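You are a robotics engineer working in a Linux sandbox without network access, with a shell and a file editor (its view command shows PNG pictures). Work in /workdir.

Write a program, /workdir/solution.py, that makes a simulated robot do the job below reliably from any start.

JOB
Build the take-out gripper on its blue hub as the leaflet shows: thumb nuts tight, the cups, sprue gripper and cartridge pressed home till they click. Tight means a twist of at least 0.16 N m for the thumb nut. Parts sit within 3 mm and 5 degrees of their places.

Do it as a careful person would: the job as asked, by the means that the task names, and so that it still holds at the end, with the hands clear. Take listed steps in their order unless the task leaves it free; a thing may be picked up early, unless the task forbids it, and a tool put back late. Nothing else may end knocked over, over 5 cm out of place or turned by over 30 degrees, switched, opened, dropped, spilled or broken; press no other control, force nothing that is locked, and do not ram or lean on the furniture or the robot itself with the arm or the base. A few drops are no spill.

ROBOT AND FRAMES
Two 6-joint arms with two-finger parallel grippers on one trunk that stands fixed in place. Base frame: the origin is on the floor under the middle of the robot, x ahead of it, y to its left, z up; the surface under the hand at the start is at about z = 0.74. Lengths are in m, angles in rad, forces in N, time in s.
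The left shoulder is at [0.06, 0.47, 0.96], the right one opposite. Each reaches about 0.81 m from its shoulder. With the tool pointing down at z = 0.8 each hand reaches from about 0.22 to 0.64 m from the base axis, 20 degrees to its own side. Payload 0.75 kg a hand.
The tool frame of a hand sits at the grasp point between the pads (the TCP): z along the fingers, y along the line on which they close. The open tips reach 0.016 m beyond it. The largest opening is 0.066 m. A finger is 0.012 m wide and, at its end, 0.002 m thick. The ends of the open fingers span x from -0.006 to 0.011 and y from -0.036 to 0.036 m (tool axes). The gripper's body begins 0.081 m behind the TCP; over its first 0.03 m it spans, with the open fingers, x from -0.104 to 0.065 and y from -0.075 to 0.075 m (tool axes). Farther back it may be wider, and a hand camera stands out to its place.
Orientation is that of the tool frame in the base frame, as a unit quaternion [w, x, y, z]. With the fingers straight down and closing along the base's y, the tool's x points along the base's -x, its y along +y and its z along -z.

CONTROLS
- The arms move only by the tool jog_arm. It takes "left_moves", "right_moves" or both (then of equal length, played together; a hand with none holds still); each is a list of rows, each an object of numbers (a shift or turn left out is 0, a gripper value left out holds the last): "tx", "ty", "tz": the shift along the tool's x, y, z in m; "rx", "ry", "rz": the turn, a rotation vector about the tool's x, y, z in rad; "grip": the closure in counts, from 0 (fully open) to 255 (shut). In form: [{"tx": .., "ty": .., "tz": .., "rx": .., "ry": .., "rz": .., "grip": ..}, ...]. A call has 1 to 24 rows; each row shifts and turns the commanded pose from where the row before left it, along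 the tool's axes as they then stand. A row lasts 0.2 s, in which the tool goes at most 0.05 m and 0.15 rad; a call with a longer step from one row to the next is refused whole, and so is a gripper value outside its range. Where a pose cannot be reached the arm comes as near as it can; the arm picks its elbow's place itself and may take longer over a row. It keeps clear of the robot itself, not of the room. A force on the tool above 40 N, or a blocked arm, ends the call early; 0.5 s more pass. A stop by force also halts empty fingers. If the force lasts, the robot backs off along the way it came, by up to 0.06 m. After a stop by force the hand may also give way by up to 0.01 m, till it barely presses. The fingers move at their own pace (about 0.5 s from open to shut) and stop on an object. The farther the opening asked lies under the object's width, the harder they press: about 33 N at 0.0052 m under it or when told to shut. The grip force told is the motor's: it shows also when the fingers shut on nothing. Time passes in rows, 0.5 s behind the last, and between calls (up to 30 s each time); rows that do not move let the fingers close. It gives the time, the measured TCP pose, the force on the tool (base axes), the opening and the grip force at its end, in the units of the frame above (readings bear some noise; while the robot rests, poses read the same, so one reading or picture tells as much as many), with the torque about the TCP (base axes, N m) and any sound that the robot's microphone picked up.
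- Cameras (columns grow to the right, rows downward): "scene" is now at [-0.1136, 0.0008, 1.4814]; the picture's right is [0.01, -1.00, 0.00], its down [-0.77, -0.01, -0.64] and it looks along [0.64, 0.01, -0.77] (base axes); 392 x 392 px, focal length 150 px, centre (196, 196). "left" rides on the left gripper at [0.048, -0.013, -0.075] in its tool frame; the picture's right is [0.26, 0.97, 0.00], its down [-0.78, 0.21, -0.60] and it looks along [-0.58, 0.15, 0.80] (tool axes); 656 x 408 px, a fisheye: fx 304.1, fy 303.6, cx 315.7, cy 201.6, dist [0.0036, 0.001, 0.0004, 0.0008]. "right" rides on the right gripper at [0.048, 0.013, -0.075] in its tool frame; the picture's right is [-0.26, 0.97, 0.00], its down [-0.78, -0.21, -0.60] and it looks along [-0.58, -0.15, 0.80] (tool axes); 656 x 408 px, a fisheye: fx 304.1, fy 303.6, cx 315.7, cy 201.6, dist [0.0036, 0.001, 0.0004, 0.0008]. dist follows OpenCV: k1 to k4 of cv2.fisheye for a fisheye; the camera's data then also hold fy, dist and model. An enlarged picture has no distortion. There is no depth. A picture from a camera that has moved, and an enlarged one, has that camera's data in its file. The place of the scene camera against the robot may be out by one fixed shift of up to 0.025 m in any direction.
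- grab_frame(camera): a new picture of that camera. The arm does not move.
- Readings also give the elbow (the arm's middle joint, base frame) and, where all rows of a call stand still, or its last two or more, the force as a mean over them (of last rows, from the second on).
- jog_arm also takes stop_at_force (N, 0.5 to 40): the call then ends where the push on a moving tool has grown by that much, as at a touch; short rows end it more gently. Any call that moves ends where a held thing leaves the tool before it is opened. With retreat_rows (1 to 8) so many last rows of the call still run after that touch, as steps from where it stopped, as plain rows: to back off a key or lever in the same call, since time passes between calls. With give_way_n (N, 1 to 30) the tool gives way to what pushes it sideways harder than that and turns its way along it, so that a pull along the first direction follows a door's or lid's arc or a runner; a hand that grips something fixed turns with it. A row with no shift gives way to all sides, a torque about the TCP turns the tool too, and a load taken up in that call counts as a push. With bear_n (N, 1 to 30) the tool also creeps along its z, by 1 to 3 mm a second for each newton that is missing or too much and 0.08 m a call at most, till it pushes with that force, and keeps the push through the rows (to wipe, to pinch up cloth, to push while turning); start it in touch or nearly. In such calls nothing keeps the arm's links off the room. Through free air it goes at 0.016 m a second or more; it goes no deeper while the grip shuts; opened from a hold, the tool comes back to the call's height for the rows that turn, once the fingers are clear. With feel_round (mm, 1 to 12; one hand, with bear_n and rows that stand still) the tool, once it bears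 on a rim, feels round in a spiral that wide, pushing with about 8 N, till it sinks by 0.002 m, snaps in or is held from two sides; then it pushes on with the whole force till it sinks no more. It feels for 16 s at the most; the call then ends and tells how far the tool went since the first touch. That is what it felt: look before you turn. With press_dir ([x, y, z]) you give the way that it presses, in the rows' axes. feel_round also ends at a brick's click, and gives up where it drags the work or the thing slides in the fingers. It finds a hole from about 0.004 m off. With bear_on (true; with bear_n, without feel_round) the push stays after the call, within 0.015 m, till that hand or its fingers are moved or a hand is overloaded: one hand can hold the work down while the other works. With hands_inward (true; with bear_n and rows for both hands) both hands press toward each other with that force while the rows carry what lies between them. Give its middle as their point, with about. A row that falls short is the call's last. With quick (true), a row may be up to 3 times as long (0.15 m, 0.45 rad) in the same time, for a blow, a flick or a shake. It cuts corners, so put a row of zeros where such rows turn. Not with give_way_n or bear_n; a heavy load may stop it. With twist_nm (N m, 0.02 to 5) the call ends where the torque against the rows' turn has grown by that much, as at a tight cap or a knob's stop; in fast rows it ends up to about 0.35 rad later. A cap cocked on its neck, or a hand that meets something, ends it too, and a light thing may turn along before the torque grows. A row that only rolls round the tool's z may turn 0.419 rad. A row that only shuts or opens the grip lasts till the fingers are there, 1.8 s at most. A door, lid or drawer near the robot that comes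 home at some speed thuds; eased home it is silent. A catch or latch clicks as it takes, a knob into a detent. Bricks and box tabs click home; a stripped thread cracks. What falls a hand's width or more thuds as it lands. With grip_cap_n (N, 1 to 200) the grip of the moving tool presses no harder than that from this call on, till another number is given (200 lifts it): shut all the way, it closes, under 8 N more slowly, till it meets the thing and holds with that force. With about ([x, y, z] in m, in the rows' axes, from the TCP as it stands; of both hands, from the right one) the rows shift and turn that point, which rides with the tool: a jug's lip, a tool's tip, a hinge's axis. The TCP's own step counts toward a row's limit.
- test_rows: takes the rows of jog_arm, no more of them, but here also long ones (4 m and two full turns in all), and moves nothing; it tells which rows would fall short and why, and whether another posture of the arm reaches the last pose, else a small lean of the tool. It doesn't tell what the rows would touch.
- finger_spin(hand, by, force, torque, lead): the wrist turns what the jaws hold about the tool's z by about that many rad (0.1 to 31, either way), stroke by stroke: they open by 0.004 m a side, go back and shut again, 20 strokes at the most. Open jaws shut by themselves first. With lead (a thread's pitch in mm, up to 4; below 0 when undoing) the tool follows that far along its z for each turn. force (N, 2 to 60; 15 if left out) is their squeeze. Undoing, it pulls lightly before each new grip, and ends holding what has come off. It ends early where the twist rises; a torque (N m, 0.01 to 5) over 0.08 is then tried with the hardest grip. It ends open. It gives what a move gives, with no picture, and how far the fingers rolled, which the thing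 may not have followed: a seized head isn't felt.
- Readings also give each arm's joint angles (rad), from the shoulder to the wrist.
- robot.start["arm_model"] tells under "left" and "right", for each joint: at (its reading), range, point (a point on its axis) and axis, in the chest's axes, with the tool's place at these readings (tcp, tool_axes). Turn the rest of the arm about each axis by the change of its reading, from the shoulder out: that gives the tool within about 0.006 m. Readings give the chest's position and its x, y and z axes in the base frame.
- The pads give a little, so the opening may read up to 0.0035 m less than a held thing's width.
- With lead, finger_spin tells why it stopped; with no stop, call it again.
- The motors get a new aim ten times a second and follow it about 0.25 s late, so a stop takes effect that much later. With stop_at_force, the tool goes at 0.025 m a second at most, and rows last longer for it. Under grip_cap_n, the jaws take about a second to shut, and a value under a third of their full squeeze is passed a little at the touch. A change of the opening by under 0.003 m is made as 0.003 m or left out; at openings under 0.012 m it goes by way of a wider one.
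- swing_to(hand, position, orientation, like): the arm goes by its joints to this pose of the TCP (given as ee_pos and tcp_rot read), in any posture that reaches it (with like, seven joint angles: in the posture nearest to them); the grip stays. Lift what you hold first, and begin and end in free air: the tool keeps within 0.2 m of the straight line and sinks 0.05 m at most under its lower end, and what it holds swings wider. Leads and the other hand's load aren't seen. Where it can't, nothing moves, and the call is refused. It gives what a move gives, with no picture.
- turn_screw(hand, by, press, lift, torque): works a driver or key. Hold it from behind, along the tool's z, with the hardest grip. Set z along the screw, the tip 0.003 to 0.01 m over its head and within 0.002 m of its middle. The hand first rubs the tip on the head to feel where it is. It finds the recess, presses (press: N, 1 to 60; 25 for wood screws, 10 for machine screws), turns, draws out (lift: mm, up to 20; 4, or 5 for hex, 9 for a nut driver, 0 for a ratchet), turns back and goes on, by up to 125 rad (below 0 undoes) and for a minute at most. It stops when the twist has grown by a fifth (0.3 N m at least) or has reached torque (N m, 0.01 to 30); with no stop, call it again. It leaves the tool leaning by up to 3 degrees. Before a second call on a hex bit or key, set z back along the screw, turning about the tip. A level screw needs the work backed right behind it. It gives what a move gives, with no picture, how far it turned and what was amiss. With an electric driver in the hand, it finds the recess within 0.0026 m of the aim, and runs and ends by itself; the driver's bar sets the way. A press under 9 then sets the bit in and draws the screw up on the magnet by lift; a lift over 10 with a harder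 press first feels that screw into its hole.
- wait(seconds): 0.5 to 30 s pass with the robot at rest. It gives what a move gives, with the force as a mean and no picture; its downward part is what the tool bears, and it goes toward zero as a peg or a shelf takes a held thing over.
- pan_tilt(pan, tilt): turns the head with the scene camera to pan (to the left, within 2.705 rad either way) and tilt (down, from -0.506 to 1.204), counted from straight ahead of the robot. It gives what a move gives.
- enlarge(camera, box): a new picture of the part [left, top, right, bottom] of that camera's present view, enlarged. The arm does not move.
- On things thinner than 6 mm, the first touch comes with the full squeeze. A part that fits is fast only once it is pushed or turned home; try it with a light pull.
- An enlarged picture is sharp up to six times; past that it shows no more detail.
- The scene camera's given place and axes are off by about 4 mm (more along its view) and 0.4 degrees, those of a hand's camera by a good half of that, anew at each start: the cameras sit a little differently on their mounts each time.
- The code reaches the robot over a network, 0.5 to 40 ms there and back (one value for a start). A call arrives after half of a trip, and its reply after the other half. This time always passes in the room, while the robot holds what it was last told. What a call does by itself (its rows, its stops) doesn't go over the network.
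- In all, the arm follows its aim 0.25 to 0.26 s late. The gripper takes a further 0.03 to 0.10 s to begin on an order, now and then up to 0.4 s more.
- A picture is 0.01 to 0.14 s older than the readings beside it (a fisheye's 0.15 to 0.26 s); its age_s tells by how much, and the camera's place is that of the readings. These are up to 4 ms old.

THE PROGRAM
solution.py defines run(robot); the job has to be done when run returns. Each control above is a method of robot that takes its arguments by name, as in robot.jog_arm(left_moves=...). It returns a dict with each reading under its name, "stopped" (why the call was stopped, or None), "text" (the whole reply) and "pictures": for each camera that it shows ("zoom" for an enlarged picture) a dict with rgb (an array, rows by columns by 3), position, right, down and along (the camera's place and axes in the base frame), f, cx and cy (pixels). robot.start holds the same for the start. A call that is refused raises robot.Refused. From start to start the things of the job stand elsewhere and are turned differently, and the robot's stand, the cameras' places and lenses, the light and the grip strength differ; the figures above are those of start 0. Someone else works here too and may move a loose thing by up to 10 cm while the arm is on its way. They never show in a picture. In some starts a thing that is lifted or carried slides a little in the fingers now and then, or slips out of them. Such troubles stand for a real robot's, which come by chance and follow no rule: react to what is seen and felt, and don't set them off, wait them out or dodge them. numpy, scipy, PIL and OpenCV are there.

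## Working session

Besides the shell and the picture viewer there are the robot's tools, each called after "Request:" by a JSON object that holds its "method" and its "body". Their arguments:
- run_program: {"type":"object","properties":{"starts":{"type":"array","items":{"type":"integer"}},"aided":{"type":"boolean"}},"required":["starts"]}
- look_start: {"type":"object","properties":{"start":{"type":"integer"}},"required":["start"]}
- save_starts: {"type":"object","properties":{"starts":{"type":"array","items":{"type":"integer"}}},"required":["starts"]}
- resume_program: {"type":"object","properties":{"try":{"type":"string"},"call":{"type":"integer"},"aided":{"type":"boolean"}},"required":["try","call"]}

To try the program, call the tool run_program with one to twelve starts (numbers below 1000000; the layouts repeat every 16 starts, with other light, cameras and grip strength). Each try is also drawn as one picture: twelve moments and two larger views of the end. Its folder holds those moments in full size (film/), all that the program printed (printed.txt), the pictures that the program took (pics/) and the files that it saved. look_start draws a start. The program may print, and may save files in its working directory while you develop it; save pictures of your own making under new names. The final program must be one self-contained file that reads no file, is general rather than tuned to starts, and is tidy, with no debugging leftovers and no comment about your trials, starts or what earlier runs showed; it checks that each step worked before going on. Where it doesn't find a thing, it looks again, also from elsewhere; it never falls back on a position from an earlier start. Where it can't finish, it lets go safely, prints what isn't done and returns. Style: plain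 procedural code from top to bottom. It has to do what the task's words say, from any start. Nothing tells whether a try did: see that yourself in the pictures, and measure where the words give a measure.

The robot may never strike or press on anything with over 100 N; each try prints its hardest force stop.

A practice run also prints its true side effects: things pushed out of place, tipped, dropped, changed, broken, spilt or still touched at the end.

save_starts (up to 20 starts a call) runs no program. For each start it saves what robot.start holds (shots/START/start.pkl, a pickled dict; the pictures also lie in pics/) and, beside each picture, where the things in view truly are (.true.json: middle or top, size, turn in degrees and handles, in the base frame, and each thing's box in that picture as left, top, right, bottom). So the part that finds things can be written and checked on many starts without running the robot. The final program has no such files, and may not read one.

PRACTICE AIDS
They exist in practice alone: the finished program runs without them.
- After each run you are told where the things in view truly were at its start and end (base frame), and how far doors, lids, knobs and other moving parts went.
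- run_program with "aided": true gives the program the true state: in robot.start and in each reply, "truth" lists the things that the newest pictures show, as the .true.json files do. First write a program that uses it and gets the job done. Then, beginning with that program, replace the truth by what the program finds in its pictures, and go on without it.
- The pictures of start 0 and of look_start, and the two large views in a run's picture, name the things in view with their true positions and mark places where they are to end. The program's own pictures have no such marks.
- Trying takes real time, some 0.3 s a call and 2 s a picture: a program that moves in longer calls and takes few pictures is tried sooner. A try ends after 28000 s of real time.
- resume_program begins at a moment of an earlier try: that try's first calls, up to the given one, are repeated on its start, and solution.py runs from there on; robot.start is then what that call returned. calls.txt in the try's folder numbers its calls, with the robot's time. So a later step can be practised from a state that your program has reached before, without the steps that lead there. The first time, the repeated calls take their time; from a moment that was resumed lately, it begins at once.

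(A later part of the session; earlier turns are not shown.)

```bash
cd /workdir && ls && wc -l src/* && cat dev/mk.sh && cat dev/rec.py
```

```text
dev
pics
runs
shots
solution.py
src
src_022
src_024
start0
   67 src/10_geometry.py
   70 src/20_shapes.py
   64 src/25_parts.py
  188 src/30_vision.py
  311 src/40_arm.py
   85 src/45_scene.py
  119 src/50_handling.py
  112 src/52_survey.py
  104 src/55_plan.py
  279 src/58_job.py
 1399 total
#!/bin/bash
# dev build with logging; optional extra file appended
cd /workdir; cat $(ls src/[1-5]*.py) dev/rec.py $1 > solution.py; python3 -c "import solution"

import pickle,time,traceback
np.set_printoptions(precision=2,suppress=True,linewidth=170)
LOG=[]; NOTES=[]; T0=time.time(); LAST={}
class Rec:
    def __init__(s,robot): s._r=robot; s.start=robot.start; s.Refused=robot.Refused
    def __getattr__(s,n):
        def f(**k):
            try: r=getattr(s._r,n)(**k)
            except s.Refused as e: log('   REFUSED',n,e); raise
            LOG.append((n,k,{a:(b if a!='pictures' else {c:{x:y for x,y in p.items() if x!='rgb'} for c,p in b.items()}) for a,b in r.items()}))
            if r['stopped']: log('   [%d] %s stopped: %s'%(len(LOG),n,r['stopped']))
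            if r.get('heard'): log('   [%d] heard %s'%(len(LOG),r['heard']))
            return r
        return f
_look=look
def look(arm,*a,**k):
    v=_look(arm,*a,**k); LOG[-1][2]['pictures']['zoom'].update(T=v['T'],mount=arm['mount'].copy(),width=arm['width'],call=len(LOG),cast=arm['cast'],held=arm['held'] and (arm['held']['name'],held_pose(arm))); return v
def dump(): pickle.dump(LOG,open('log.pkl','wb'))
def mmdeg(T): return np.round(pose_step(T)*[1000,1000,1000,57.3,57.3,57.3],2)
def debug(view,things,others,text):
    log('  [%d] %s'%(len(LOG),text))
    im=(255*(view['rgb']/255)**0.7).astype(np.uint8)
    e=visible_edges(view,list(things),list(others),4)
    if len(e['pixels']):
        o,c=find_edges(view,e,3)
        for p,a,b in zip(e['pixels'],o,c):
            cv2.circle(im,tuple(int(v) for v in np.round(p*8)),8,(0,255,0) if abs(a)<1.5 and b>0.15 else (255,0,255),-1,cv2.LINE_AA,3)
    cv2.putText(im,'%d '%len(LOG)+text[:32],(4,22),0,0.8,(255,255,0),2)
    cv2.imwrite('d%04d_%s.jpg'%(len(LOG),text.split()[0]),im[...,::-1])
    if text.startswith('survey'): pickle.dump({k:(x.astype(np.uint8) if k=='rgb' else x) for k,x in view.items() if k not in('colours','paints')},open('v%04d.pkl'%len(LOG),'wb'))
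import builtins
def log(*a):
    with open('dbg.txt','a') as f: builtins.print(*a,file=f)
def print(*a): log('SAY [%d]'%len(LOG),*a); builtins.print('[%d]'%len(LOG),*a)
def checkpoint(k,head,A,things):
    st=({k:v for k,v in head.items() if k!='robot'},{h:{k:v for k,v in a.items() if k not in('robot',)} for h,a in A.items()},things)
    pickle.dump(st,open('ck_%s.pkl'%k,'wb')); log('CHECKPOINT',k,len(LOG),LOG and LOG[-1][2].get('clock'),'real %.0f cpu %.0f'%(time.time()-T0,time.process_time())); dump()
def sh(p): 
    if p['merit']<-0.5: return 'none'
    a,b=p['start']@p['hold'],p['goal']@p['hold']
    return '%s m%.1f c%.1f y%.0f t%.0f h%.0f>%.0f start %s goal %s'%(p['arm']['hand'],p['merit']*1000,p['clear']*1000,tips_of(p['hold'])[1]*1000,180-lean_of(a)/DEG,heading_of(a)/DEG,heading_of(b)/DEG,p['start'][:2,3],p['goal'][:3,3])
_run=run
def run(robot):
    try: _run(Rec(robot)); log('END',len(LOG),'real %.0f cpu %.0f'%(time.time()-T0,time.process_time()))
    except Exception: log(traceback.format_exc()); raise
    finally: dump()
```

```bash
cd /workdir && cat src/10_geometry* src/20_shapes* src/25_parts*
```

```text
import cv2
import numpy as np
from scipy.spatial import ConvexHull
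from scipy.spatial.transform import Rotation

MM = 0.001
DEG = np.pi / 180
UP = np.array([0.0, 0.0, 1.0])


# ---------------------------------------------------------------- poses (4 x 4 matrices)

def pose(place=(0, 0, 0), axes=None):
    T = np.eye(4)
    T[:3, 3] = place
    if axes is not None:
        T[:3, :3] = axes
    return T


def inv(T):
    return pose(-T[:3, :3].T @ T[:3, 3], T[:3, :3].T)


def apply(T, points):
    return np.asarray(points, float) @ T[:3, :3].T + T[:3, 3]


def spin(vector):
    return cv2.Rodrigues(np.asarray(vector, float))[0]


def spin_vector(axes):
    return Rotation.from_matrix(axes).as_rotvec()


def step_pose(step):
    return pose(step[:3], spin(step[3:6]))


def pose_step(T):
    return np.r_[T[:3, 3], spin_vector(T[:3, :3])]


def upright(place, yaw=0.0):
    return pose(place, spin(UP * yaw))


def shifted(T, shift):
    return pose(T[:3, 3] + shift, T[:3, :3])


def yaw_of(T):
    return np.arctan2(T[1, 0], T[0, 0])


def lean_of(T):
    return np.arccos(np.clip(T[2, 2], -1, 1))


def wrap(angle, period=2 * np.pi):
    return (angle + period / 2) % period - period / 2


def norm(vector):
    return float(np.linalg.norm(vector))


# ---------------------------------------------------------------- shapes: lists of convex solids, given in mm

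GROUND, BLUE, ALU, BLACK, BRASS, RED, GREEN, YELLOW, WOOD, NAVY, SLATE, SOOT, PAPER, VAGUE = range(14)
COLOURS = np.array([
    [0.08, -0.15, -0.1], [-0.45, 0.55, -0.7], [0.0, 0.02, 0.0], [0.0, 0.02, -1.3], [0.3, -1.1, -0.5],
    [0.9, -0.35, -0.5], [-0.85, -0.45, -0.8], [0.2, -1.4, -0.2], [0.26, -0.42, -0.1], [-0.45, 0.6, -1.7],
    [0.0, 0.1, -0.9], [0.0, 0.0, -2.3], [0.0, 0.0, 0.45], [0.0, 0.0, 0.0]], np.float32)
COLOUR_SPREAD = np.array([0.2, 0.25, 0.6], np.float32)
CONTRAST = np.linalg.norm((COLOURS[:, None] - COLOURS) / COLOUR_SPREAD, axis=2)
CONTRAST[VAGUE] = CONTRAST[:, VAGUE] = 0


def solid(stuff, corners, sharp=True, cone=None):
    """The convex hull of the corners. Solids that are not sharp only hide what lies behind them."""
    corners = np.asarray(corners, float) * MM
    hull = ConvexHull(corners)
    lines = []
    if cone is None:
        for face, neighbours in enumerate(hull.neighbors):
            for k, other in enumerate(neighbours):
                if other > face and hull.equations[face, :3] @ hull.equations[other, :3] < 0.99:
                    lines.append(corners[np.delete(hull.simplices[face], k)])
    low, high = corners.min(0), corners.max(0)
    middle = (low + high) / 2
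    return {"stuff": stuff, "sharp": sharp, "cone": cone, "lines": lines, "corners": corners, "middle": middle,
            "low": low, "high": high, "faces": corners[hull.simplices],
            "planes": np.unique(np.round(hull.equations, 7), axis=0),
            "radius": np.linalg.norm(corners - middle, axis=1).max()}


def box(stuff, xs, ys, zs, sharp=True):
    return [solid(stuff, [(x, y, z) for x in xs for y in ys for z in zs], sharp)]


def lathe(stuff, profile, x=0.0, y=0.0, sharp=True):
    """A turned body from its (radius, height) profile."""
    angles = np.arange(24) * np.pi / 12
    solids = []
    for (r0, z0), (r1, z1) in zip(profile, profile[1:]):
        if z1 > z0:
            corners = [(x + r * np.cos(a), y + r * np.sin(a), z) for r, z in ((r0, z0), (r1, z1)) for a in angles]
            solids.append(solid(stuff, corners, sharp, tuple(MM * np.array([x, y, r0, z0, r1, z1]))))
    return solids



def cloud(shape, spacing):
    """Points all over a shape's surface."""
    points = []
    for a, b, c in np.concatenate([solid["faces"] for solid in shape]):
        n = int(max(norm(a - b), norm(b - c), norm(c - a)) / spacing) + 1
        points += [(i * a + j * b + (n - i - j) * c) / n for i in range(n + 1) for j in range(n + 1 - i)]
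    points = np.array(points)
    points = points[np.unique(np.round(points / spacing), axis=0, return_index=True)[1]]
    return np.concatenate([points] + [solid["corners"] for solid in shape if not solid["cone"]])


def clearance(points, things, enough=0.02):
    """How far the points stay from the things, a list of (shape, pose); below zero if inside one."""
    least = enough
    for shape, T in things:
        local = apply(inv(T), points)
        low, high = local.min(0), local.max(0)
        for solid in shape:
            if np.all((solid["low"] < high + least) & (solid["high"] > low - least)):
                near = local[np.all((local > solid["low"] - enough) & (local < solid["high"] + enough), 1)]
                if len(near):
                    least = min(least, (near @ solid["planes"][:, :3].T + solid["planes"][:, 3]).max(1).min())
    return least

def hub_shape():
    """Origin on the table under the square socket, x along the beam toward the round socket."""
    plate = [(i * (59.75 - a), j * (59.75 - b), z) for i in (-1, 1) for j in (-1, 1)
             for a, b, z in ((1, 1, 9.9), (0, 1, 8.9), (1, 0, 8.9), (0, 1, 0.8), (1, 0, 0.8))]
    shape = [solid(SLATE, plate)] + lathe(VAGUE, [(20, 10), (20, 32), (31, 32), (31, 44)], sharp=False)
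    shape += box(BLUE, (-62, 112), (-30, 30), (44.3, 66)) + box(VAGUE, (83, 99), (-53, -30), (47, 63), False)
    shape += box(NAVY, (-6.2, 6.2), (-10.2, 10.2), (65, 66.02)) + lathe(NAVY, [(5.85, 65), (5.85, 66.02)], 90.9)
    for x in (-42, 42):
        shape += lathe(ALU, [(2.93, 66), (2.93, 96.7), (2.1, 97.7)], x)
        for side in (-1, 1):
            shape += box(BLUE, (x + side * 10.9, x + side * 14.3), (-30, 30), (66, 70.3))
    return shape


def rail_shape():
    """Origin under the middle hole, y along the rail."""
    shape = box(ALU, (-9.95, 9.95), (-62.3, 62.3), (0, 20)) + box(BLACK, (-9.97, 9.97), (-60.9, 60.9), (7.4, 12.6))
    for side in (-1, 1):
        y = side * STEM / MM
        shape += box(BLACK, (-9.97, 9.97), (side * 62.3, side * 64.95), (0, 20.02))
        shape += lathe(BRASS, [(7, 20), (7, 24.6)], 0, y, False) + lathe(VAGUE, [(5.6, 24.6), (5.6, 50.3)], 0, y, False)
        shape += lathe(BRASS, [(7.48, 50.3), (7.48, 56.5), (2.6, 56.5), (2.6, 59.6), (3.8, 59.6), (2.9, 63.3)], 0, y)
    return shape


def sprue_gripper_shape():
    """Origin where the body meets its tenon, y along the body's long side."""
    body = [(i * (9.9 - a), j * (15.9 - b), z) for i in (-1, 1) for j in (-1, 1)
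            for a, b, z in ((0.6, 0.6, 34.1), (0, 0.6, 33.5), (0.6, 0, 33.5), (0, 0.6, 0), (0.6, 0, 0))]
    shape = [solid(GREEN, body)] + box(VAGUE, (-6, 6), (-10, 10), (-12, 0), False)
    for side in (-1, 1):
        shape += box(BLACK, (-3.8, 3.8), (side * 5.1, side * 9.9), (34.1, 56.1))
    return shape


def finger_shape(side):
    """In the tool frame, with the jaws shut."""
    tip = [(x, side * y, 16.1) for x in (8.1, -1.95) for y in (0, 1.7)]
    tip += [(x, side * y, -37) for x in (18.74, -20.74) for y in (5.16, 24.9)]
    profile = ((18, -36), (25, -43), (27.5, -52), (23, -63), (20, -80), (-25, -80), (-27, -55), (-21.5, -36))
    root = [(x, side * y, z) for x, z in profile for y in (5, 26)]
    return [solid(BLACK, tip), solid(VAGUE, root, False)]


STEM = 43.7 * MM
HUB = hub_shape()
RAIL = rail_shape()
NUT = lathe(BLACK, [(6.7, 0), (6.7, 5.8), (11.78, 5.8), (11.78, 14.2), (11, 15)]) + lathe(SOOT, [(3.2, 14), (3.2, 15.02)])
CUP = lathe(RED, [(7.95, 0), (7.95, 11), (12.2, 13.7), (12.97, 15.4), (12.2, 17.3), (10, 19), (15.05, 26.3), (15.05, 27)])
SPRUE_GRIPPER = sprue_gripper_shape()
CARTRIDGE = lathe(YELLOW, [(9, 0), (9, 12), (7.94, 12), (7.94, 35.9), (6.6, 38)])
CARTRIDGE += lathe(VAGUE, [(5.5, -12), (5.5, 0)], sharp=False)
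PEG_BOARD = box(WOOD, (-60, 60), (-60, 60), (0, 10))
PARTS_BLOCK = box(WOOD, (-20, 20), (-60, 60), (0, 18))
LEAFLET = [solid(PAPER, [(x, y, z) for y in (-210, 210) for x, z in ((0, 0), (96, 265), (193, 0))])]
FINGERS = {side: finger_shape(side) for side in (-1, 1)}
PALM = (box(VAGUE, (-27, 27), (-75, 75), (-111, -80)) + box(VAGUE, (0, 65), (-30, 30), (-111, -78))
        + box(VAGUE, (-104, 0), (-30, 30), (-160, -81)) + box(VAGUE, (-35, 35), (-40, 40), (-230, -111)))
FINGER_POINTS = {side: cloud(FINGERS[side], 4 * MM) for side in (-1, 1)}
PALM_POINTS = cloud(PALM, 12 * MM)
SHAPES = {"hub": HUB, "cup rail": RAIL, "thumb nut": NUT, "suction cup": CUP, "sprue gripper": SPRUE_GRIPPER,
          "vacuum cartridge": CARTRIDGE, "peg board": PEG_BOARD, "parts block": PARTS_BLOCK, "leaflet": LEAFLET}
POINTS = {name: cloud(shape, (20 if name == "leaflet" else 5) * MM) for name, shape in SHAPES.items()}
```

```bash
cd /workdir && cat src/30_vision* src/40_arm*
```

```text
# ---------------------------------------------------------------- fitting shapes to pictures

def make_view(picture, camera, cast=(0, 0, 0)):
    """A pinhole picture with its camera's pose and its colours as log(r/g), log(b/g), log(light)."""
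    rgb = np.asarray(picture["rgb"], np.float32)
    logs = np.log(cv2.GaussianBlur(rgb, (0, 0), 0.7) + 8)
    light = logs @ np.float32([0.35, 0.45, 0.2])
    colours = np.dstack([logs[..., 0] - logs[..., 1], logs[..., 2] - logs[..., 1], light - np.percentile(light, 85)])
    return {"rgb": rgb, "colours": (colours - cast).astype(np.float32), "T": camera, "f": picture["f"],
            "centre": np.array([picture["cx"], picture["cy"]])}


def colour_cast(picture):
    """How far a camera's colours are off, going by the bare bench, which is most of what is bright."""
    colours = make_view(picture, None)["colours"]
    return (np.median(colours[colours[..., 2] > -0.5], axis=0) - COLOURS[GROUND]) * [1, 1, 0]


def project(view, points):
    local = apply(inv(view["T"]), points)
    return view["centre"] + view["f"] * local[..., :2] / np.maximum(local[..., 2:], 1e-4)


def rays(view, pixels):
    flat = (np.asarray(pixels, float) - view["centre"]) / view["f"]
    ways = np.concatenate([flat, np.ones_like(flat[..., :1])], -1) @ view["T"][:3, :3].T
    return ways / np.linalg.norm(ways, axis=-1, keepdims=True)


def trace(eye, ways, things):
    """Distance to, and stuff of, the first solid on each ray; things is a list of (shape, pose)."""
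    far = np.full(len(ways), np.inf)
    stuff = np.zeros(len(ways), int)
    for shape, T in things:
        start, local = apply(inv(T), eye), ways @ T[:3, :3]
        for solid in shape:
            to_middle = solid["middle"] - start
            near = np.nonzero(to_middle @ to_middle - np.maximum(local @ to_middle, 0) ** 2 < solid["radius"] ** 2)[0]
            if len(near) == 0:
                continue
            slope = local[near] @ solid["planes"][:, :3].T
            cross = -(solid["planes"][:, :3] @ start + solid["planes"][:, 3]) / np.where(slope == 0, 1e-12, slope)
            enter = np.where(slope < 0, cross, 0).max(1)
            leave = np.where(slope >= 0, cross, np.inf).min(1)
            hit = (enter < leave) & (enter < far[near])
            far[near[hit]] = enter[hit]
            stuff[near[hit]] = solid["stuff"]
    return far, stuff


def outline(shape, eye, spacing):
    """Points and directions along the edges and silhouettes of a shape, in its own frame."""
    points, tangents = [], []
    for solid in shape:
        if not solid["sharp"]:
            continue
        lines = list(solid["lines"])
        if solid["cone"]:
            x, y, r0, z0, r1, z1 = solid["cone"]
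            for r, z in ((r0, z0), (r1, z1)):
                a = np.linspace(0, 2 * np.pi, max(8, int(2 * np.pi * r / spacing)), endpoint=False)
                points.append(np.c_[x + r * np.cos(a), y + r * np.sin(a), np.full(len(a), z)])
                tangents.append(np.c_[-np.sin(a), np.cos(a), np.zeros(len(a))])
            ratio = (r0 + (r1 - r0) * (eye[2] - z0) / (z1 - z0)) / max(np.hypot(eye[0] - x, eye[1] - y), 1e-6)
            if abs(ratio) < 1:
                for a in np.arctan2(eye[1] - y, eye[0] - x) + np.array([-1, 1]) * np.arccos(ratio):
                    lines.append([np.array([x + r * np.cos(a), y + r * np.sin(a), z]) for r, z in ((r0, z0), (r1, z1))])
        for a, b in lines:
            count = int(norm(b - a) / spacing + 0.5)
            if count:
                points.append(a + np.outer((np.arange(count) + 0.5) / count, b - a))
                tangents.append(np.tile((b - a) / norm(b - a), (count, 1)))
    return np.concatenate(points), np.concatenate(tangents)


def visible_edges(view, things, others, gap):
    """Edge points of the things that should show in the view, with the stuff on their two sides."""
    eye = view["T"][:3, 3]
    points, tangents = [], []
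    for shape, T in things:
        local_eye = apply(inv(T), eye)
        p, t = outline(shape, local_eye, gap * norm(local_eye) / view["f"])
        points.append(apply(T, p))
        tangents.append(t @ T[:3, :3].T)
    points, tangents = np.concatenate(points), np.concatenate(tangents)
    pixels = project(view, points)
    along = project(view, points + 0.1 * MM * tangents) - pixels
    distance = np.linalg.norm(points - eye, axis=1)
    length = np.linalg.norm(along, axis=1)
    keep = np.all((pixels > 4) & (pixels < np.array(view["rgb"].shape[1::-1]) - 5), axis=1)
    keep &= ((points - eye) @ view["T"][:3, 2] > 0.01) & (length > 0.02 * MM * view["f"] / distance)
    points, pixels, distance = points[keep], pixels[keep], distance[keep]
    normals = along[keep][:, ::-1] * [1, -1] / length[keep, None]
    aside = normals * np.maximum(1.0, 0.3 * MM * view["f"] / distance)[:, None]
    across = np.concatenate([pixels + step * aside for step in (-1, 0, 1, -2.2, 2.2)])
    far, stuff = (values.reshape(5, -1) for values in trace(eye, rays(view, across), things + others))
    slack = 0.6 * MM + 1.5 * distance / view["f"]
    keep = (far[1] > distance - slack) & (np.maximum(far[0], far[2]) > distance - slack)
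    keep &= (CONTRAST[stuff[0], stuff[2]] > 1.0) & (stuff[3] == stuff[0]) & (stuff[4] == stuff[2])
    return {"points": points[keep], "pixels": pixels[keep], "normals": normals[keep],
            "first": stuff[0, keep], "second": stuff[2, keep]}


def sample(image, pixels):
    shape = pixels.shape[:-1]
    grid = np.ascontiguousarray(pixels.reshape(shape[0], -1, 2), np.float32)
    return cv2.remap(image, grid, None, cv2.INTER_LINEAR, borderMode=cv2.BORDER_REPLICATE).reshape(shape + (3,))


def blend(colours, edges):
    """How far each colour has gone from the stuff on an edge's first side (0) to that on its second (1)."""
    first = COLOURS[edges["first"]]
    change = COLOURS[edges["second"]] - first
    weights = change / COLOUR_SPREAD ** 2
    weights /= np.sum(weights * change, 1, keepdims=True)
    return np.clip(np.einsum("nkc,nc->nk", colours, weights) - np.sum(first * weights, 1, keepdims=True), 0, 1)


def best_shift(view, edges, reach):
    """The shift of the picture, within reach pixels, that puts the most edge points on fitting edges."""
    stride = max(2.0, reach / 18)
    pick = slice(None, None, len(edges["pixels"]) // 250 + 1)
    edges = {key: value[pick] for key, value in edges.items()}
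    steps = np.arange(-int(reach / stride), int(reach / stride) + 1) * stride
    shifts = np.stack(np.meshgrid(steps, steps), -1).reshape(-1, 2)
    soft = cv2.GaussianBlur(view["colours"], (0, 0), stride / 3)
    at = edges["pixels"][:, None] + shifts
    aside = edges["normals"][:, None] * stride
    score = (blend(sample(soft, at + aside), edges) - blend(sample(soft, at - aside), edges)).mean(0)
    return shifts[np.argmax(score * (1 - 0.15 * np.sum(shifts ** 2, 1) / reach ** 2))]


def find_edges(view, edges, reach):
    """For each edge point: how far along its normal the picture's edge lies, and how clear that is."""
    steps = np.arange(-reach - 4, reach + 5.0)
    at = edges["pixels"][:, None] + steps[:, None] * edges["normals"][:, None]
    level = blend(sample(view["colours"], at), edges)
    rise = (level[:, 6:-2] + level[:, 5:-3] - level[:, 3:-5] - level[:, 2:-6]) / 2
    best = np.argmax(np.minimum(rise, 0.6 + 0.2 * rise) * np.exp(-0.5 * (steps[4:-4] / (reach + 1)) ** 2), 1)
    rows = np.arange(len(best))
    strip = sample(view["rgb"], at)[rows[:, None], best[:, None] + np.arange(1, 8)]
    across = strip[:, 5:].mean(1) - strip[:, :2].mean(1)
    slope = np.maximum(np.einsum("nkc,nc->nk", np.diff(strip, axis=1), across), 0) ** 2 + 1e-9
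    return steps[4:-4][best] + slope @ np.arange(-2.5, 3) / slope.sum(1), rise[rows, best]


def edge_jacobian(view, edges, T):
    """How a small step of the pose T, in its own frame, moves the edge points along their normals."""
    local = apply(inv(view["T"]), edges["points"])
    n = edges["normals"]
    gradient = np.c_[n, -np.sum(n * local[:, :2], 1) / local[:, 2]] * view["f"] / local[:, 2:]
    gradient = gradient @ view["T"][:3, :3].T @ T[:3, :3]
    return np.c_[gradient, np.cross(apply(inv(T), edges["points"]), gradient)]


def fit(view, pieces, guess, spread, others=(), reach=0.0):
    """The pose of a rigid group of pieces (shape, pose in the group) that fits the picture's edges.

    spread is the uncertainty of the guess along and about its own axes, reach the distance searched round it.
    Returns the pose, the share of the edge points that were found, and the covariance of the pose."""
    T, others = guess.copy(), list(others)
    prior = np.diag(1 / np.asarray(spread, float) ** 2)
    information, share = prior, 0.0
    scale = view["f"] / norm(T[:3, 3] - view["T"][:3, 3])
    wide = int(np.clip(2.0 * MM * scale, 4, 16))
    for number, window in enumerate(([0] if reach else []) + [wide, wide, wide // 2 + 1, 3, 2]):
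        edges = visible_edges(view, [(shape, T @ place) for shape, place in pieces], others, np.clip(MM * scale, 2.5, 6))
        if len(edges["pixels"]) < 12:
            return guess, 0.0, np.linalg.inv(prior)
        if window == 0:
            offsets = edges["normals"] @ best_shift(view, edges, max(reach * scale, 4))
            clear, noise = np.ones(len(offsets)), [100.0]
        else:
            offsets, clear = find_edges(view, edges, window)
            noise = np.geomspace(max(window / 2, 0.7), max(window / 8, 0.7), 6)
        J = edge_jacobian(view, edges, T)
        drift = pose_step(inv(guess) @ T)
        step = np.zeros(6)
        for width in noise:
            weights = np.clip(3 * clear - 0.3, 0, 1) / (1 + ((offsets - J @ step) / width) ** 2) ** 2
            weights *= min(1, 60 / len(weights)) / (0.5 if window else 3.0) ** 2
            information = J.T @ (weights[:, None] * J) + prior
            step = np.linalg.solve(information, J.T @ (weights * offsets) - prior @ drift)
        T = T @ step_pose(step)
        share = float(np.mean((clear > 0.15) & (np.abs(offsets - J @ step) < max(1.2, 0.25 * MM * scale))))
    return T, share, np.linalg.inv(information)


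# ---------------------------------------------------------------- the arms
# The world frame is the hub's. Each arm learns how its readings map into it from its own looks at the hub.

JOINTS = [0, 1, 3, 4, 5, 6]
GIVE = np.array([11.0, 2.8, 2.7, 10.0, 8.0, 100.0]) * 1e-3        # rad per N m
STICK = np.array([4.0, 1.0, 1.0, 2.5, 2.5, 6.0]) * 1e-3           # rad of friction without load
LOAD_STICK = np.array([0.0, 0.55, 0.65, 0.0, 0.0, 0.0])           # friction as a share of the load
LINKS = [(1, 0.79, 1, 2, 0.68), (2, 0.32, 2, 4, 0.35), (3, 0.41, 2, 4, 0.84), (4, 0.77, 4, 6, 0.54)]
WRIST = 0.2
REACH = 0.595                                                     # from shoulder to wrist, with something to spare
STRETCH = 0.602
TABLE = 0.74
OPEN = 0.066
PINCH = pose([3 * MM, 0, 14 * MM])                                # between the fingertips, in the tool frame
MAP_SPREAD = np.array([0.03, 0.03, 0.02, 0.08, 0.008, 0.008, 0.04, 0.04, 0.04, 0.005, 0.005, 0.005])


class Trouble(Exception):
    """A step did not work."""


def quaternion_axes(q):
    return Rotation.from_quat([q[1], q[2], q[3], q[0]]).as_matrix()


def camera_pose(picture):
    axes = np.array([picture["right"], picture["down"], picture["along"]]).T
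    return pose(picture["position"], Rotation.from_matrix(axes).as_matrix())


def make_arm(robot, hand):
    start, model = robot.start, robot.start["arm_model"][hand]
    chest = pose(start["chest position"], np.array(start["chest axes"]).T)
    axes = np.array(model["axis"])[JOINTS] @ chest[:3, :3].T
    tool = chest @ pose(model["tcp"], Rotation.from_matrix(np.array(model["tool_axes"]).T).as_matrix())
    arm = {"robot": robot, "hand": hand, "at": np.array(model["at"])[JOINTS], "range": np.array(model["range"])[JOINTS],
           "points": apply(chest, np.array(model["point"])[JOINTS]), "axes": axes / np.linalg.norm(axes, axis=1)[:, None],
           "tool": tool, "lens": start["pictures"][hand], "mount": inv(tool) @ camera_pose(start["pictures"][hand]),
           "base": pose(UP * -TABLE), "map": np.zeros(12), "cast": np.zeros(3), "sightings": [], "aim": None,
           "way": np.zeros(6), "bias": np.zeros((2, 6)), "held": None, "heard": ""}
    note(arm, start)
    return arm


def forward(arm, q):
    """The tool's pose as the readings give it, its Jacobian, and the torques of the arm's weight."""
    R, shift = np.eye(3), np.zeros(3)
    axes, points = np.empty((6, 3)), np.empty((7, 3))
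    for j in range(6):
        axes[j], points[j] = R @ arm["axes"][j], R @ arm["points"][j] + shift
        R = R @ spin(arm["axes"][j] * (q[j] - arm["at"][j]))
        shift = points[j] - R @ arm["points"][j]
    T = pose(shift, R) @ arm["tool"]
    points[6] = T[:3, 3]
    weight = np.zeros(6)
    for last, mass, a, b, share in LINKS:
        lever = (points[a] + share * (points[b] - points[a]) - points[:last + 1])
        weight[:last + 1] += 9.81 * mass * (axes[:last + 1, 1] * lever[:, 0] - axes[:last + 1, 0] * lever[:, 1])
    return T, np.r_[np.cross(axes, points[6] - points[:6]).T, axes.T], weight


def inverse(arm, T, q):
    """Joint angles near q that give the pose T, and how far they miss it."""
    q = np.array(q, float)
    for _ in range(25):
        now, J, _ = forward(arm, q)
        error = np.r_[T[:3, 3] - now[:3, 3], spin_vector(T[:3, :3] @ now[:3, :3].T)]
        if np.abs(error).max() < 2e-6:
            break
        step = np.linalg.solve(J.T @ J + 1e-6 * np.eye(6), J.T @ error)
        q += step * min(1, 0.3 / np.abs(step).max())
        q[[2, 4]] = np.maximum(q[[2, 4]], [0.25, 0.15])
    return q, np.abs(error).max()


def note(arm, reply):
    hand = arm["hand"]
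    read = pose(reply[hand + "_ee_pos"], quaternion_axes(reply[hand + "_tcp_rot"]))
    q = np.array(reply[hand + "_joint angles"])[JOINTS]
    T, J, _ = forward(arm, q)
    weights = np.array([6.0, 6.0, 6.0, 1.0, 1.0, 1.0])
    error = weights * np.r_[read[:3, 3] - T[:3, 3], spin_vector(read[:3, :3] @ T[:3, :3].T)]
    J = weights[:, None] * J
    arm["q"] = q + np.linalg.solve(J.T @ J + np.eye(6), J.T @ error)
    arm["width"], arm["squeeze"] = reply[hand + "_gripper_width"], reply[hand + "_finger_force"]
    arm["force"] = np.array(reply.get(hand + "_mean force", reply[hand + "_force"]))
    arm["torque"] = np.array(reply[hand + "_ft_torque"])
    arm["heard"] += " " + str(reply.get("heard", ""))


def mapping(arm, values):
    """The base in the world, the joints' true offsets, and the hand's twist on the wrist."""
    return upright(values[:3], values[3]) @ arm["base"], np.r_[0, values[4:9]], pose(axes=spin(values[9:]))


def tool_pose(arm, q=None):
    """Where the tool truly is, in the world."""
    base, offsets, twist = mapping(arm, arm["map"])
    return base @ forward(arm, (arm["q"] if q is None else q) + offsets)[0] @ twist


def shoulder(arm):
    return apply(mapping(arm, arm["map"])[0], arm["points"][1])


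def joints_for(arm, T, q=None):
    """The joint readings, near q, at which the tool truly is at T; None if it can't get there."""
    base, offsets, twist = mapping(arm, arm["map"])
    to_wrist = T[:3, 3] - WRIST * T[:3, 2] - shoulder(arm)
    if norm(to_wrist) > STRETCH + 0.001:
        return None
    if q is None:
        bearing = np.arctan2(to_wrist[1], to_wrist[0])
        side = np.sign(arm["axes"][0, 2])
        q = np.array([side * (bearing - yaw_of(base)), 0.5, 1.3, 0, 1.2, side * wrap(bearing - heading_of(T))])
    q, miss = inverse(arm, inv(base) @ T @ inv(twist), q + offsets)
    q = q - offsets
    return q if miss < 1e-4 and np.all((q > arm["range"][:, 0] + 0.05) & (q < arm["range"][:, 1] - 0.05)) else None


def within_reach(arm, T, reach=REACH, most=40 * DEG):
    """T, leant toward the shoulder about the fingertips as far as it takes to reach it."""
    tips, home = (T @ PINCH)[:3, 3], shoulder(arm)
    axis = np.cross(UP, home - tips)
    lean = pose(tips, spin(axis / norm(axis) * most / 40)) @ pose(-tips)
    for _ in range(40):
        if norm(T[:3, 3] - WRIST * T[:3, 2] - home) < reach:
            break
        T = lean @ T
    return T


def learn(arm, seen, covariance):
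    """Take in a look at the hub that showed the tool at the pose seen."""
    covariance = covariance + np.diag([0.4 * MM] * 3 + [0.1 * DEG] * 3) ** 2
    arm["sightings"].append((arm["q"].copy(), seen, np.linalg.cholesky(np.linalg.inv(covariance)).T))

    def misfit(values):
        base, offsets, twist = mapping(arm, values)
        errors = [scale @ pose_step(inv(T) @ base @ forward(arm, q + offsets)[0] @ twist) for q, T, scale in arm["sightings"]]
        return np.concatenate(errors + [values / MAP_SPREAD])

    for _ in range(3):
        error = misfit(arm["map"])
        J = np.array([(misfit(arm["map"] + step) - error) / 1e-6 for step in 1e-6 * np.eye(12)]).T
        arm["map"] = arm["map"] - np.linalg.lstsq(J, error, rcond=None)[0]


def lag(arm, q, way, force=(0, 0, 0)):
    """How far each joint rests from its aim after a move in the given way, with the tool pushing by force."""
    _, J, weight = forward(arm, q)
    load = GIVE * (weight - J[:3].T @ np.asarray(force, float))
    bias = np.where(way == 0, arm["bias"].mean(0), arm["bias"][(way > 0).astype(int), np.arange(6)])
    return load - way * (STICK + LOAD_STICK * np.abs(load)) + bias


def counts(width):
    return int(round(np.clip(255 * (1 - width / OPEN), 0, 255)))


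def between(A, B, stride, turn):
    """Poses on the straight way from A to B, without A."""
    shift, rotation = B[:3, 3] - A[:3, 3], spin_vector(A[:3, :3].T @ B[:3, :3])
    count = int(max(norm(shift) / stride, norm(rotation) / turn)) + 1
    return [pose(A[:3, 3] + shift * k / count, A[:3, :3] @ spin(rotation * k / count)) for k in range(1, count + 1)]


def swing(arm, q):
    """Go by the joints; this also sets the commanded pose beyond doubt."""
    arm["way"] = np.sign(q - arm["q"])
    aim = forward(arm, q - lag(arm, q, arm["way"]))[0]
    x, y, z, w = Rotation.from_matrix(aim[:3, :3]).as_quat().tolist()
    like = np.insert(q, 2, 0.0).tolist()
    note(arm, arm["robot"].swing_to(hand=arm["hand"], position=aim[:3, 3].tolist(), orientation=[w, x, y, z], like=like))
    arm["aim"] = aim


def send(arm, aims, rests=1, **options):
    """Take the commanded pose through the aims (joint angles). Returns why it was stopped, or None."""
    rows = []
    for aim in aims:
        for T in between(arm["aim"], forward(arm, aim)[0], 0.048, 0.145):
            step = np.round(pose_step(inv(arm["aim"]) @ T), 4)
            arm["aim"] = arm["aim"] @ step_pose(step)
            rows.append(dict(zip(("tx", "ty", "tz", "rx", "ry", "rz"), step.tolist())))
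    rows += [{"tz": 0.0}] * rests
    for first in range(0, len(rows), 24):
        reply = arm["robot"].jog_arm(**{arm["hand"] + "_moves": rows[first:first + 24]}, **options)
        note(arm, reply)
        if reply["stopped"]:
            swing(arm, arm["q"])
            return reply["stopped"]
    return None


def adapt(arm, q):
    """After a free move toward q: allow next time for a part of what the joints fell short or overshot."""
    index = (arm["way"] > 0).astype(int), np.arange(6)
    arm["bias"][index] = np.clip(arm["bias"][index] + 0.3 * (arm["q"] - q) * np.abs(arm["way"]), -0.012, 0.012)


def move(arm, *stops, speed=0.12, free=True, push=0.0, **options):
    """Take the tool straight through the stops, the joints' sag and friction allowed for; then push down, if told."""
    q, last, aims = arm["q"], tool_pose(arm), []
    way = np.zeros(6)
    for stop in stops:
        for T in between(last, stop, speed * 0.2, 0.13):
            after = joints_for(arm, within_reach(arm, T, STRETCH, 5 * DEG), q)
            if after is None:
                raise Trouble("the %s hand cannot reach its next pose" % arm["hand"])
            way = np.where(np.abs(after - q) > 5e-4, np.sign(after - q), way)
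            q = after
            aims.append(q - lag(arm, q, way))
        last = stop
    arm["way"] = way
    stopped = send(arm, aims + [q - lag(arm, q, way, -UP * push * share) for share in (0.5, 1) if push], **options)
    if free and not stopped:
        if norm(spin_vector(tool_pose(arm)[:3, :3].T @ tool_pose(arm, q)[:3, :3])) > 2 * DEG:
            log("  RESYNC", mmdeg(inv(last) @ tool_pose(arm)))  # DBG
            swing(arm, q)
        adapt(arm, q)
    return stopped


def settle(arm, T, within=0.3 * MM, point=PINCH):
    """Bring the tool to T in free air, correcting till the given point of it is within that distance."""
    for _ in range(7):
        miss = norm(((tool_pose(arm) - T) @ point)[:3, 3])
        if miss < within:
            break
        move(arm, T, speed=0.06)
    return miss


def set_jaws(arm, width, **options):
    rows = [{"grip": counts(width)}] + [{"tz": 0.0}] * 2
    note(arm, arm["robot"].jog_arm(**{arm["hand"] + "_moves": rows}, **options))


def heading_of(tool):
    return np.arctan2(-tool[0, 1], tool[1, 1])


def hand_pose(place, heading, tilt):
    """The tool with its fingertips at place, leaning by tilt so that it points toward heading, jaws level."""
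    axes = spin(UP * heading) @ spin([0, -tilt, 0]) @ np.diag([-1.0, 1.0, -1.0])
    return pose(place, axes) @ inv(PINCH)


def hand_points(width):
    return np.concatenate([PALM_POINTS] + [FINGER_POINTS[side] + [0, side * width / 2, 0] for side in (-1, 1)])


# ---------------------------------------------------------------- the hand cameras

def fingers(arm, tool):
    return [(FINGERS[side], tool @ pose([0, side * arm["width"] / 2, 0])) for side in (-1, 1)]


def corners(things):
    return np.concatenate([apply(T, solid["corners"]) for shape, T in things for solid in shape])


def fisheye_pixels(arm, camera, points):
    local = apply(inv(camera), points)
    radius = np.maximum(np.hypot(local[:, 0], local[:, 1]), 1e-9)
    lens = arm["lens"]
    return [lens["cx"], lens["cy"]] + lens["f"] * (np.arctan2(radius, local[:, 2]) / radius)[:, None] * local[:, :2]


def close_up(arm, points, margin):
    """An enlarged picture from the hand's camera that takes in the points."""
    pixels = fisheye_pixels(arm, tool_pose(arm) @ arm["mount"], points)
    height, width = arm["lens"]["rgb"].shape[:2]
    low = np.clip(pixels.min(0) - margin, [width / 2 - 220, 0], [width / 2 + 110, height - 110])
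    high = np.clip(pixels.max(0) + margin, low + 110, [width / 2 + 220, height])
    return arm["robot"].enlarge(camera=arm["hand"], box=[int(v) for v in (*low, *high)])["pictures"]["zoom"]


def look(arm, points, margin=25):
    return make_view(close_up(arm, points, margin), tool_pose(arm) @ arm["mount"], arm["cast"])


def calibrate_camera(arm):
    """Find how the camera truly sits on the hand, from where it sees the open fingers over the bench."""
    tool = tool_pose(arm)
    picture = close_up(arm, apply(tool, [(x, y, z) for x, z in ((0.008, 0.016), (-0.012, -0.012)) for y in (-0.036, 0.036)]), 25)
    arm["cast"] = colour_cast(picture)
    view = make_view(picture, tool @ arm["mount"], arm["cast"])
    spread = [2.5 * MM] * 3 + [0.15 * DEG] * 3
    seen, share, _ = fit(view, fingers(arm, np.eye(4)), tool, spread, reach=7 * MM)
    seen, share, _ = fit(view, fingers(arm, np.eye(4)), seen, spread)
    debug(view, fingers(arm, seen), [], "fingers %.2f %s cast %s" % (share, mmdeg(inv(tool) @ seen), arm["cast"]))  # DBG
    if share > 0.7:
        arm["mount"] = inv(seen) @ view["T"]
    return share > 0.7


def sight_hub(arm, others):
    """Learn from a look at the hub where the hand truly is."""
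    tool = tool_pose(arm)
    view = look(arm, corners([(HUB, np.eye(4))]))
    reach = 0.035 if len(arm["sightings"]) < 2 else 0.008
    hub, share, covariance = fit(view, [(HUB, np.eye(4))], np.eye(4), [0.01] * 3 + [0.04] * 3, fingers(arm, tool) + others, reach)
    seen = inv(hub) @ tool
    debug(view, [(HUB, hub)], fingers(arm, tool) + others, "hub %.2f %s" % (share, mmdeg(inv(tool) @ seen)))  # DBG
    R, (x, y, z) = seen[:3, :3].T, seen[:3, 3]
    carry = np.block([[R, R @ np.array([[0, z, -y], [-z, 0, x], [y, -x, 0]])], [np.zeros((3, 3)), R]])
    if share > 0.6:
        learn(arm, seen, carry @ covariance @ carry.T)
```

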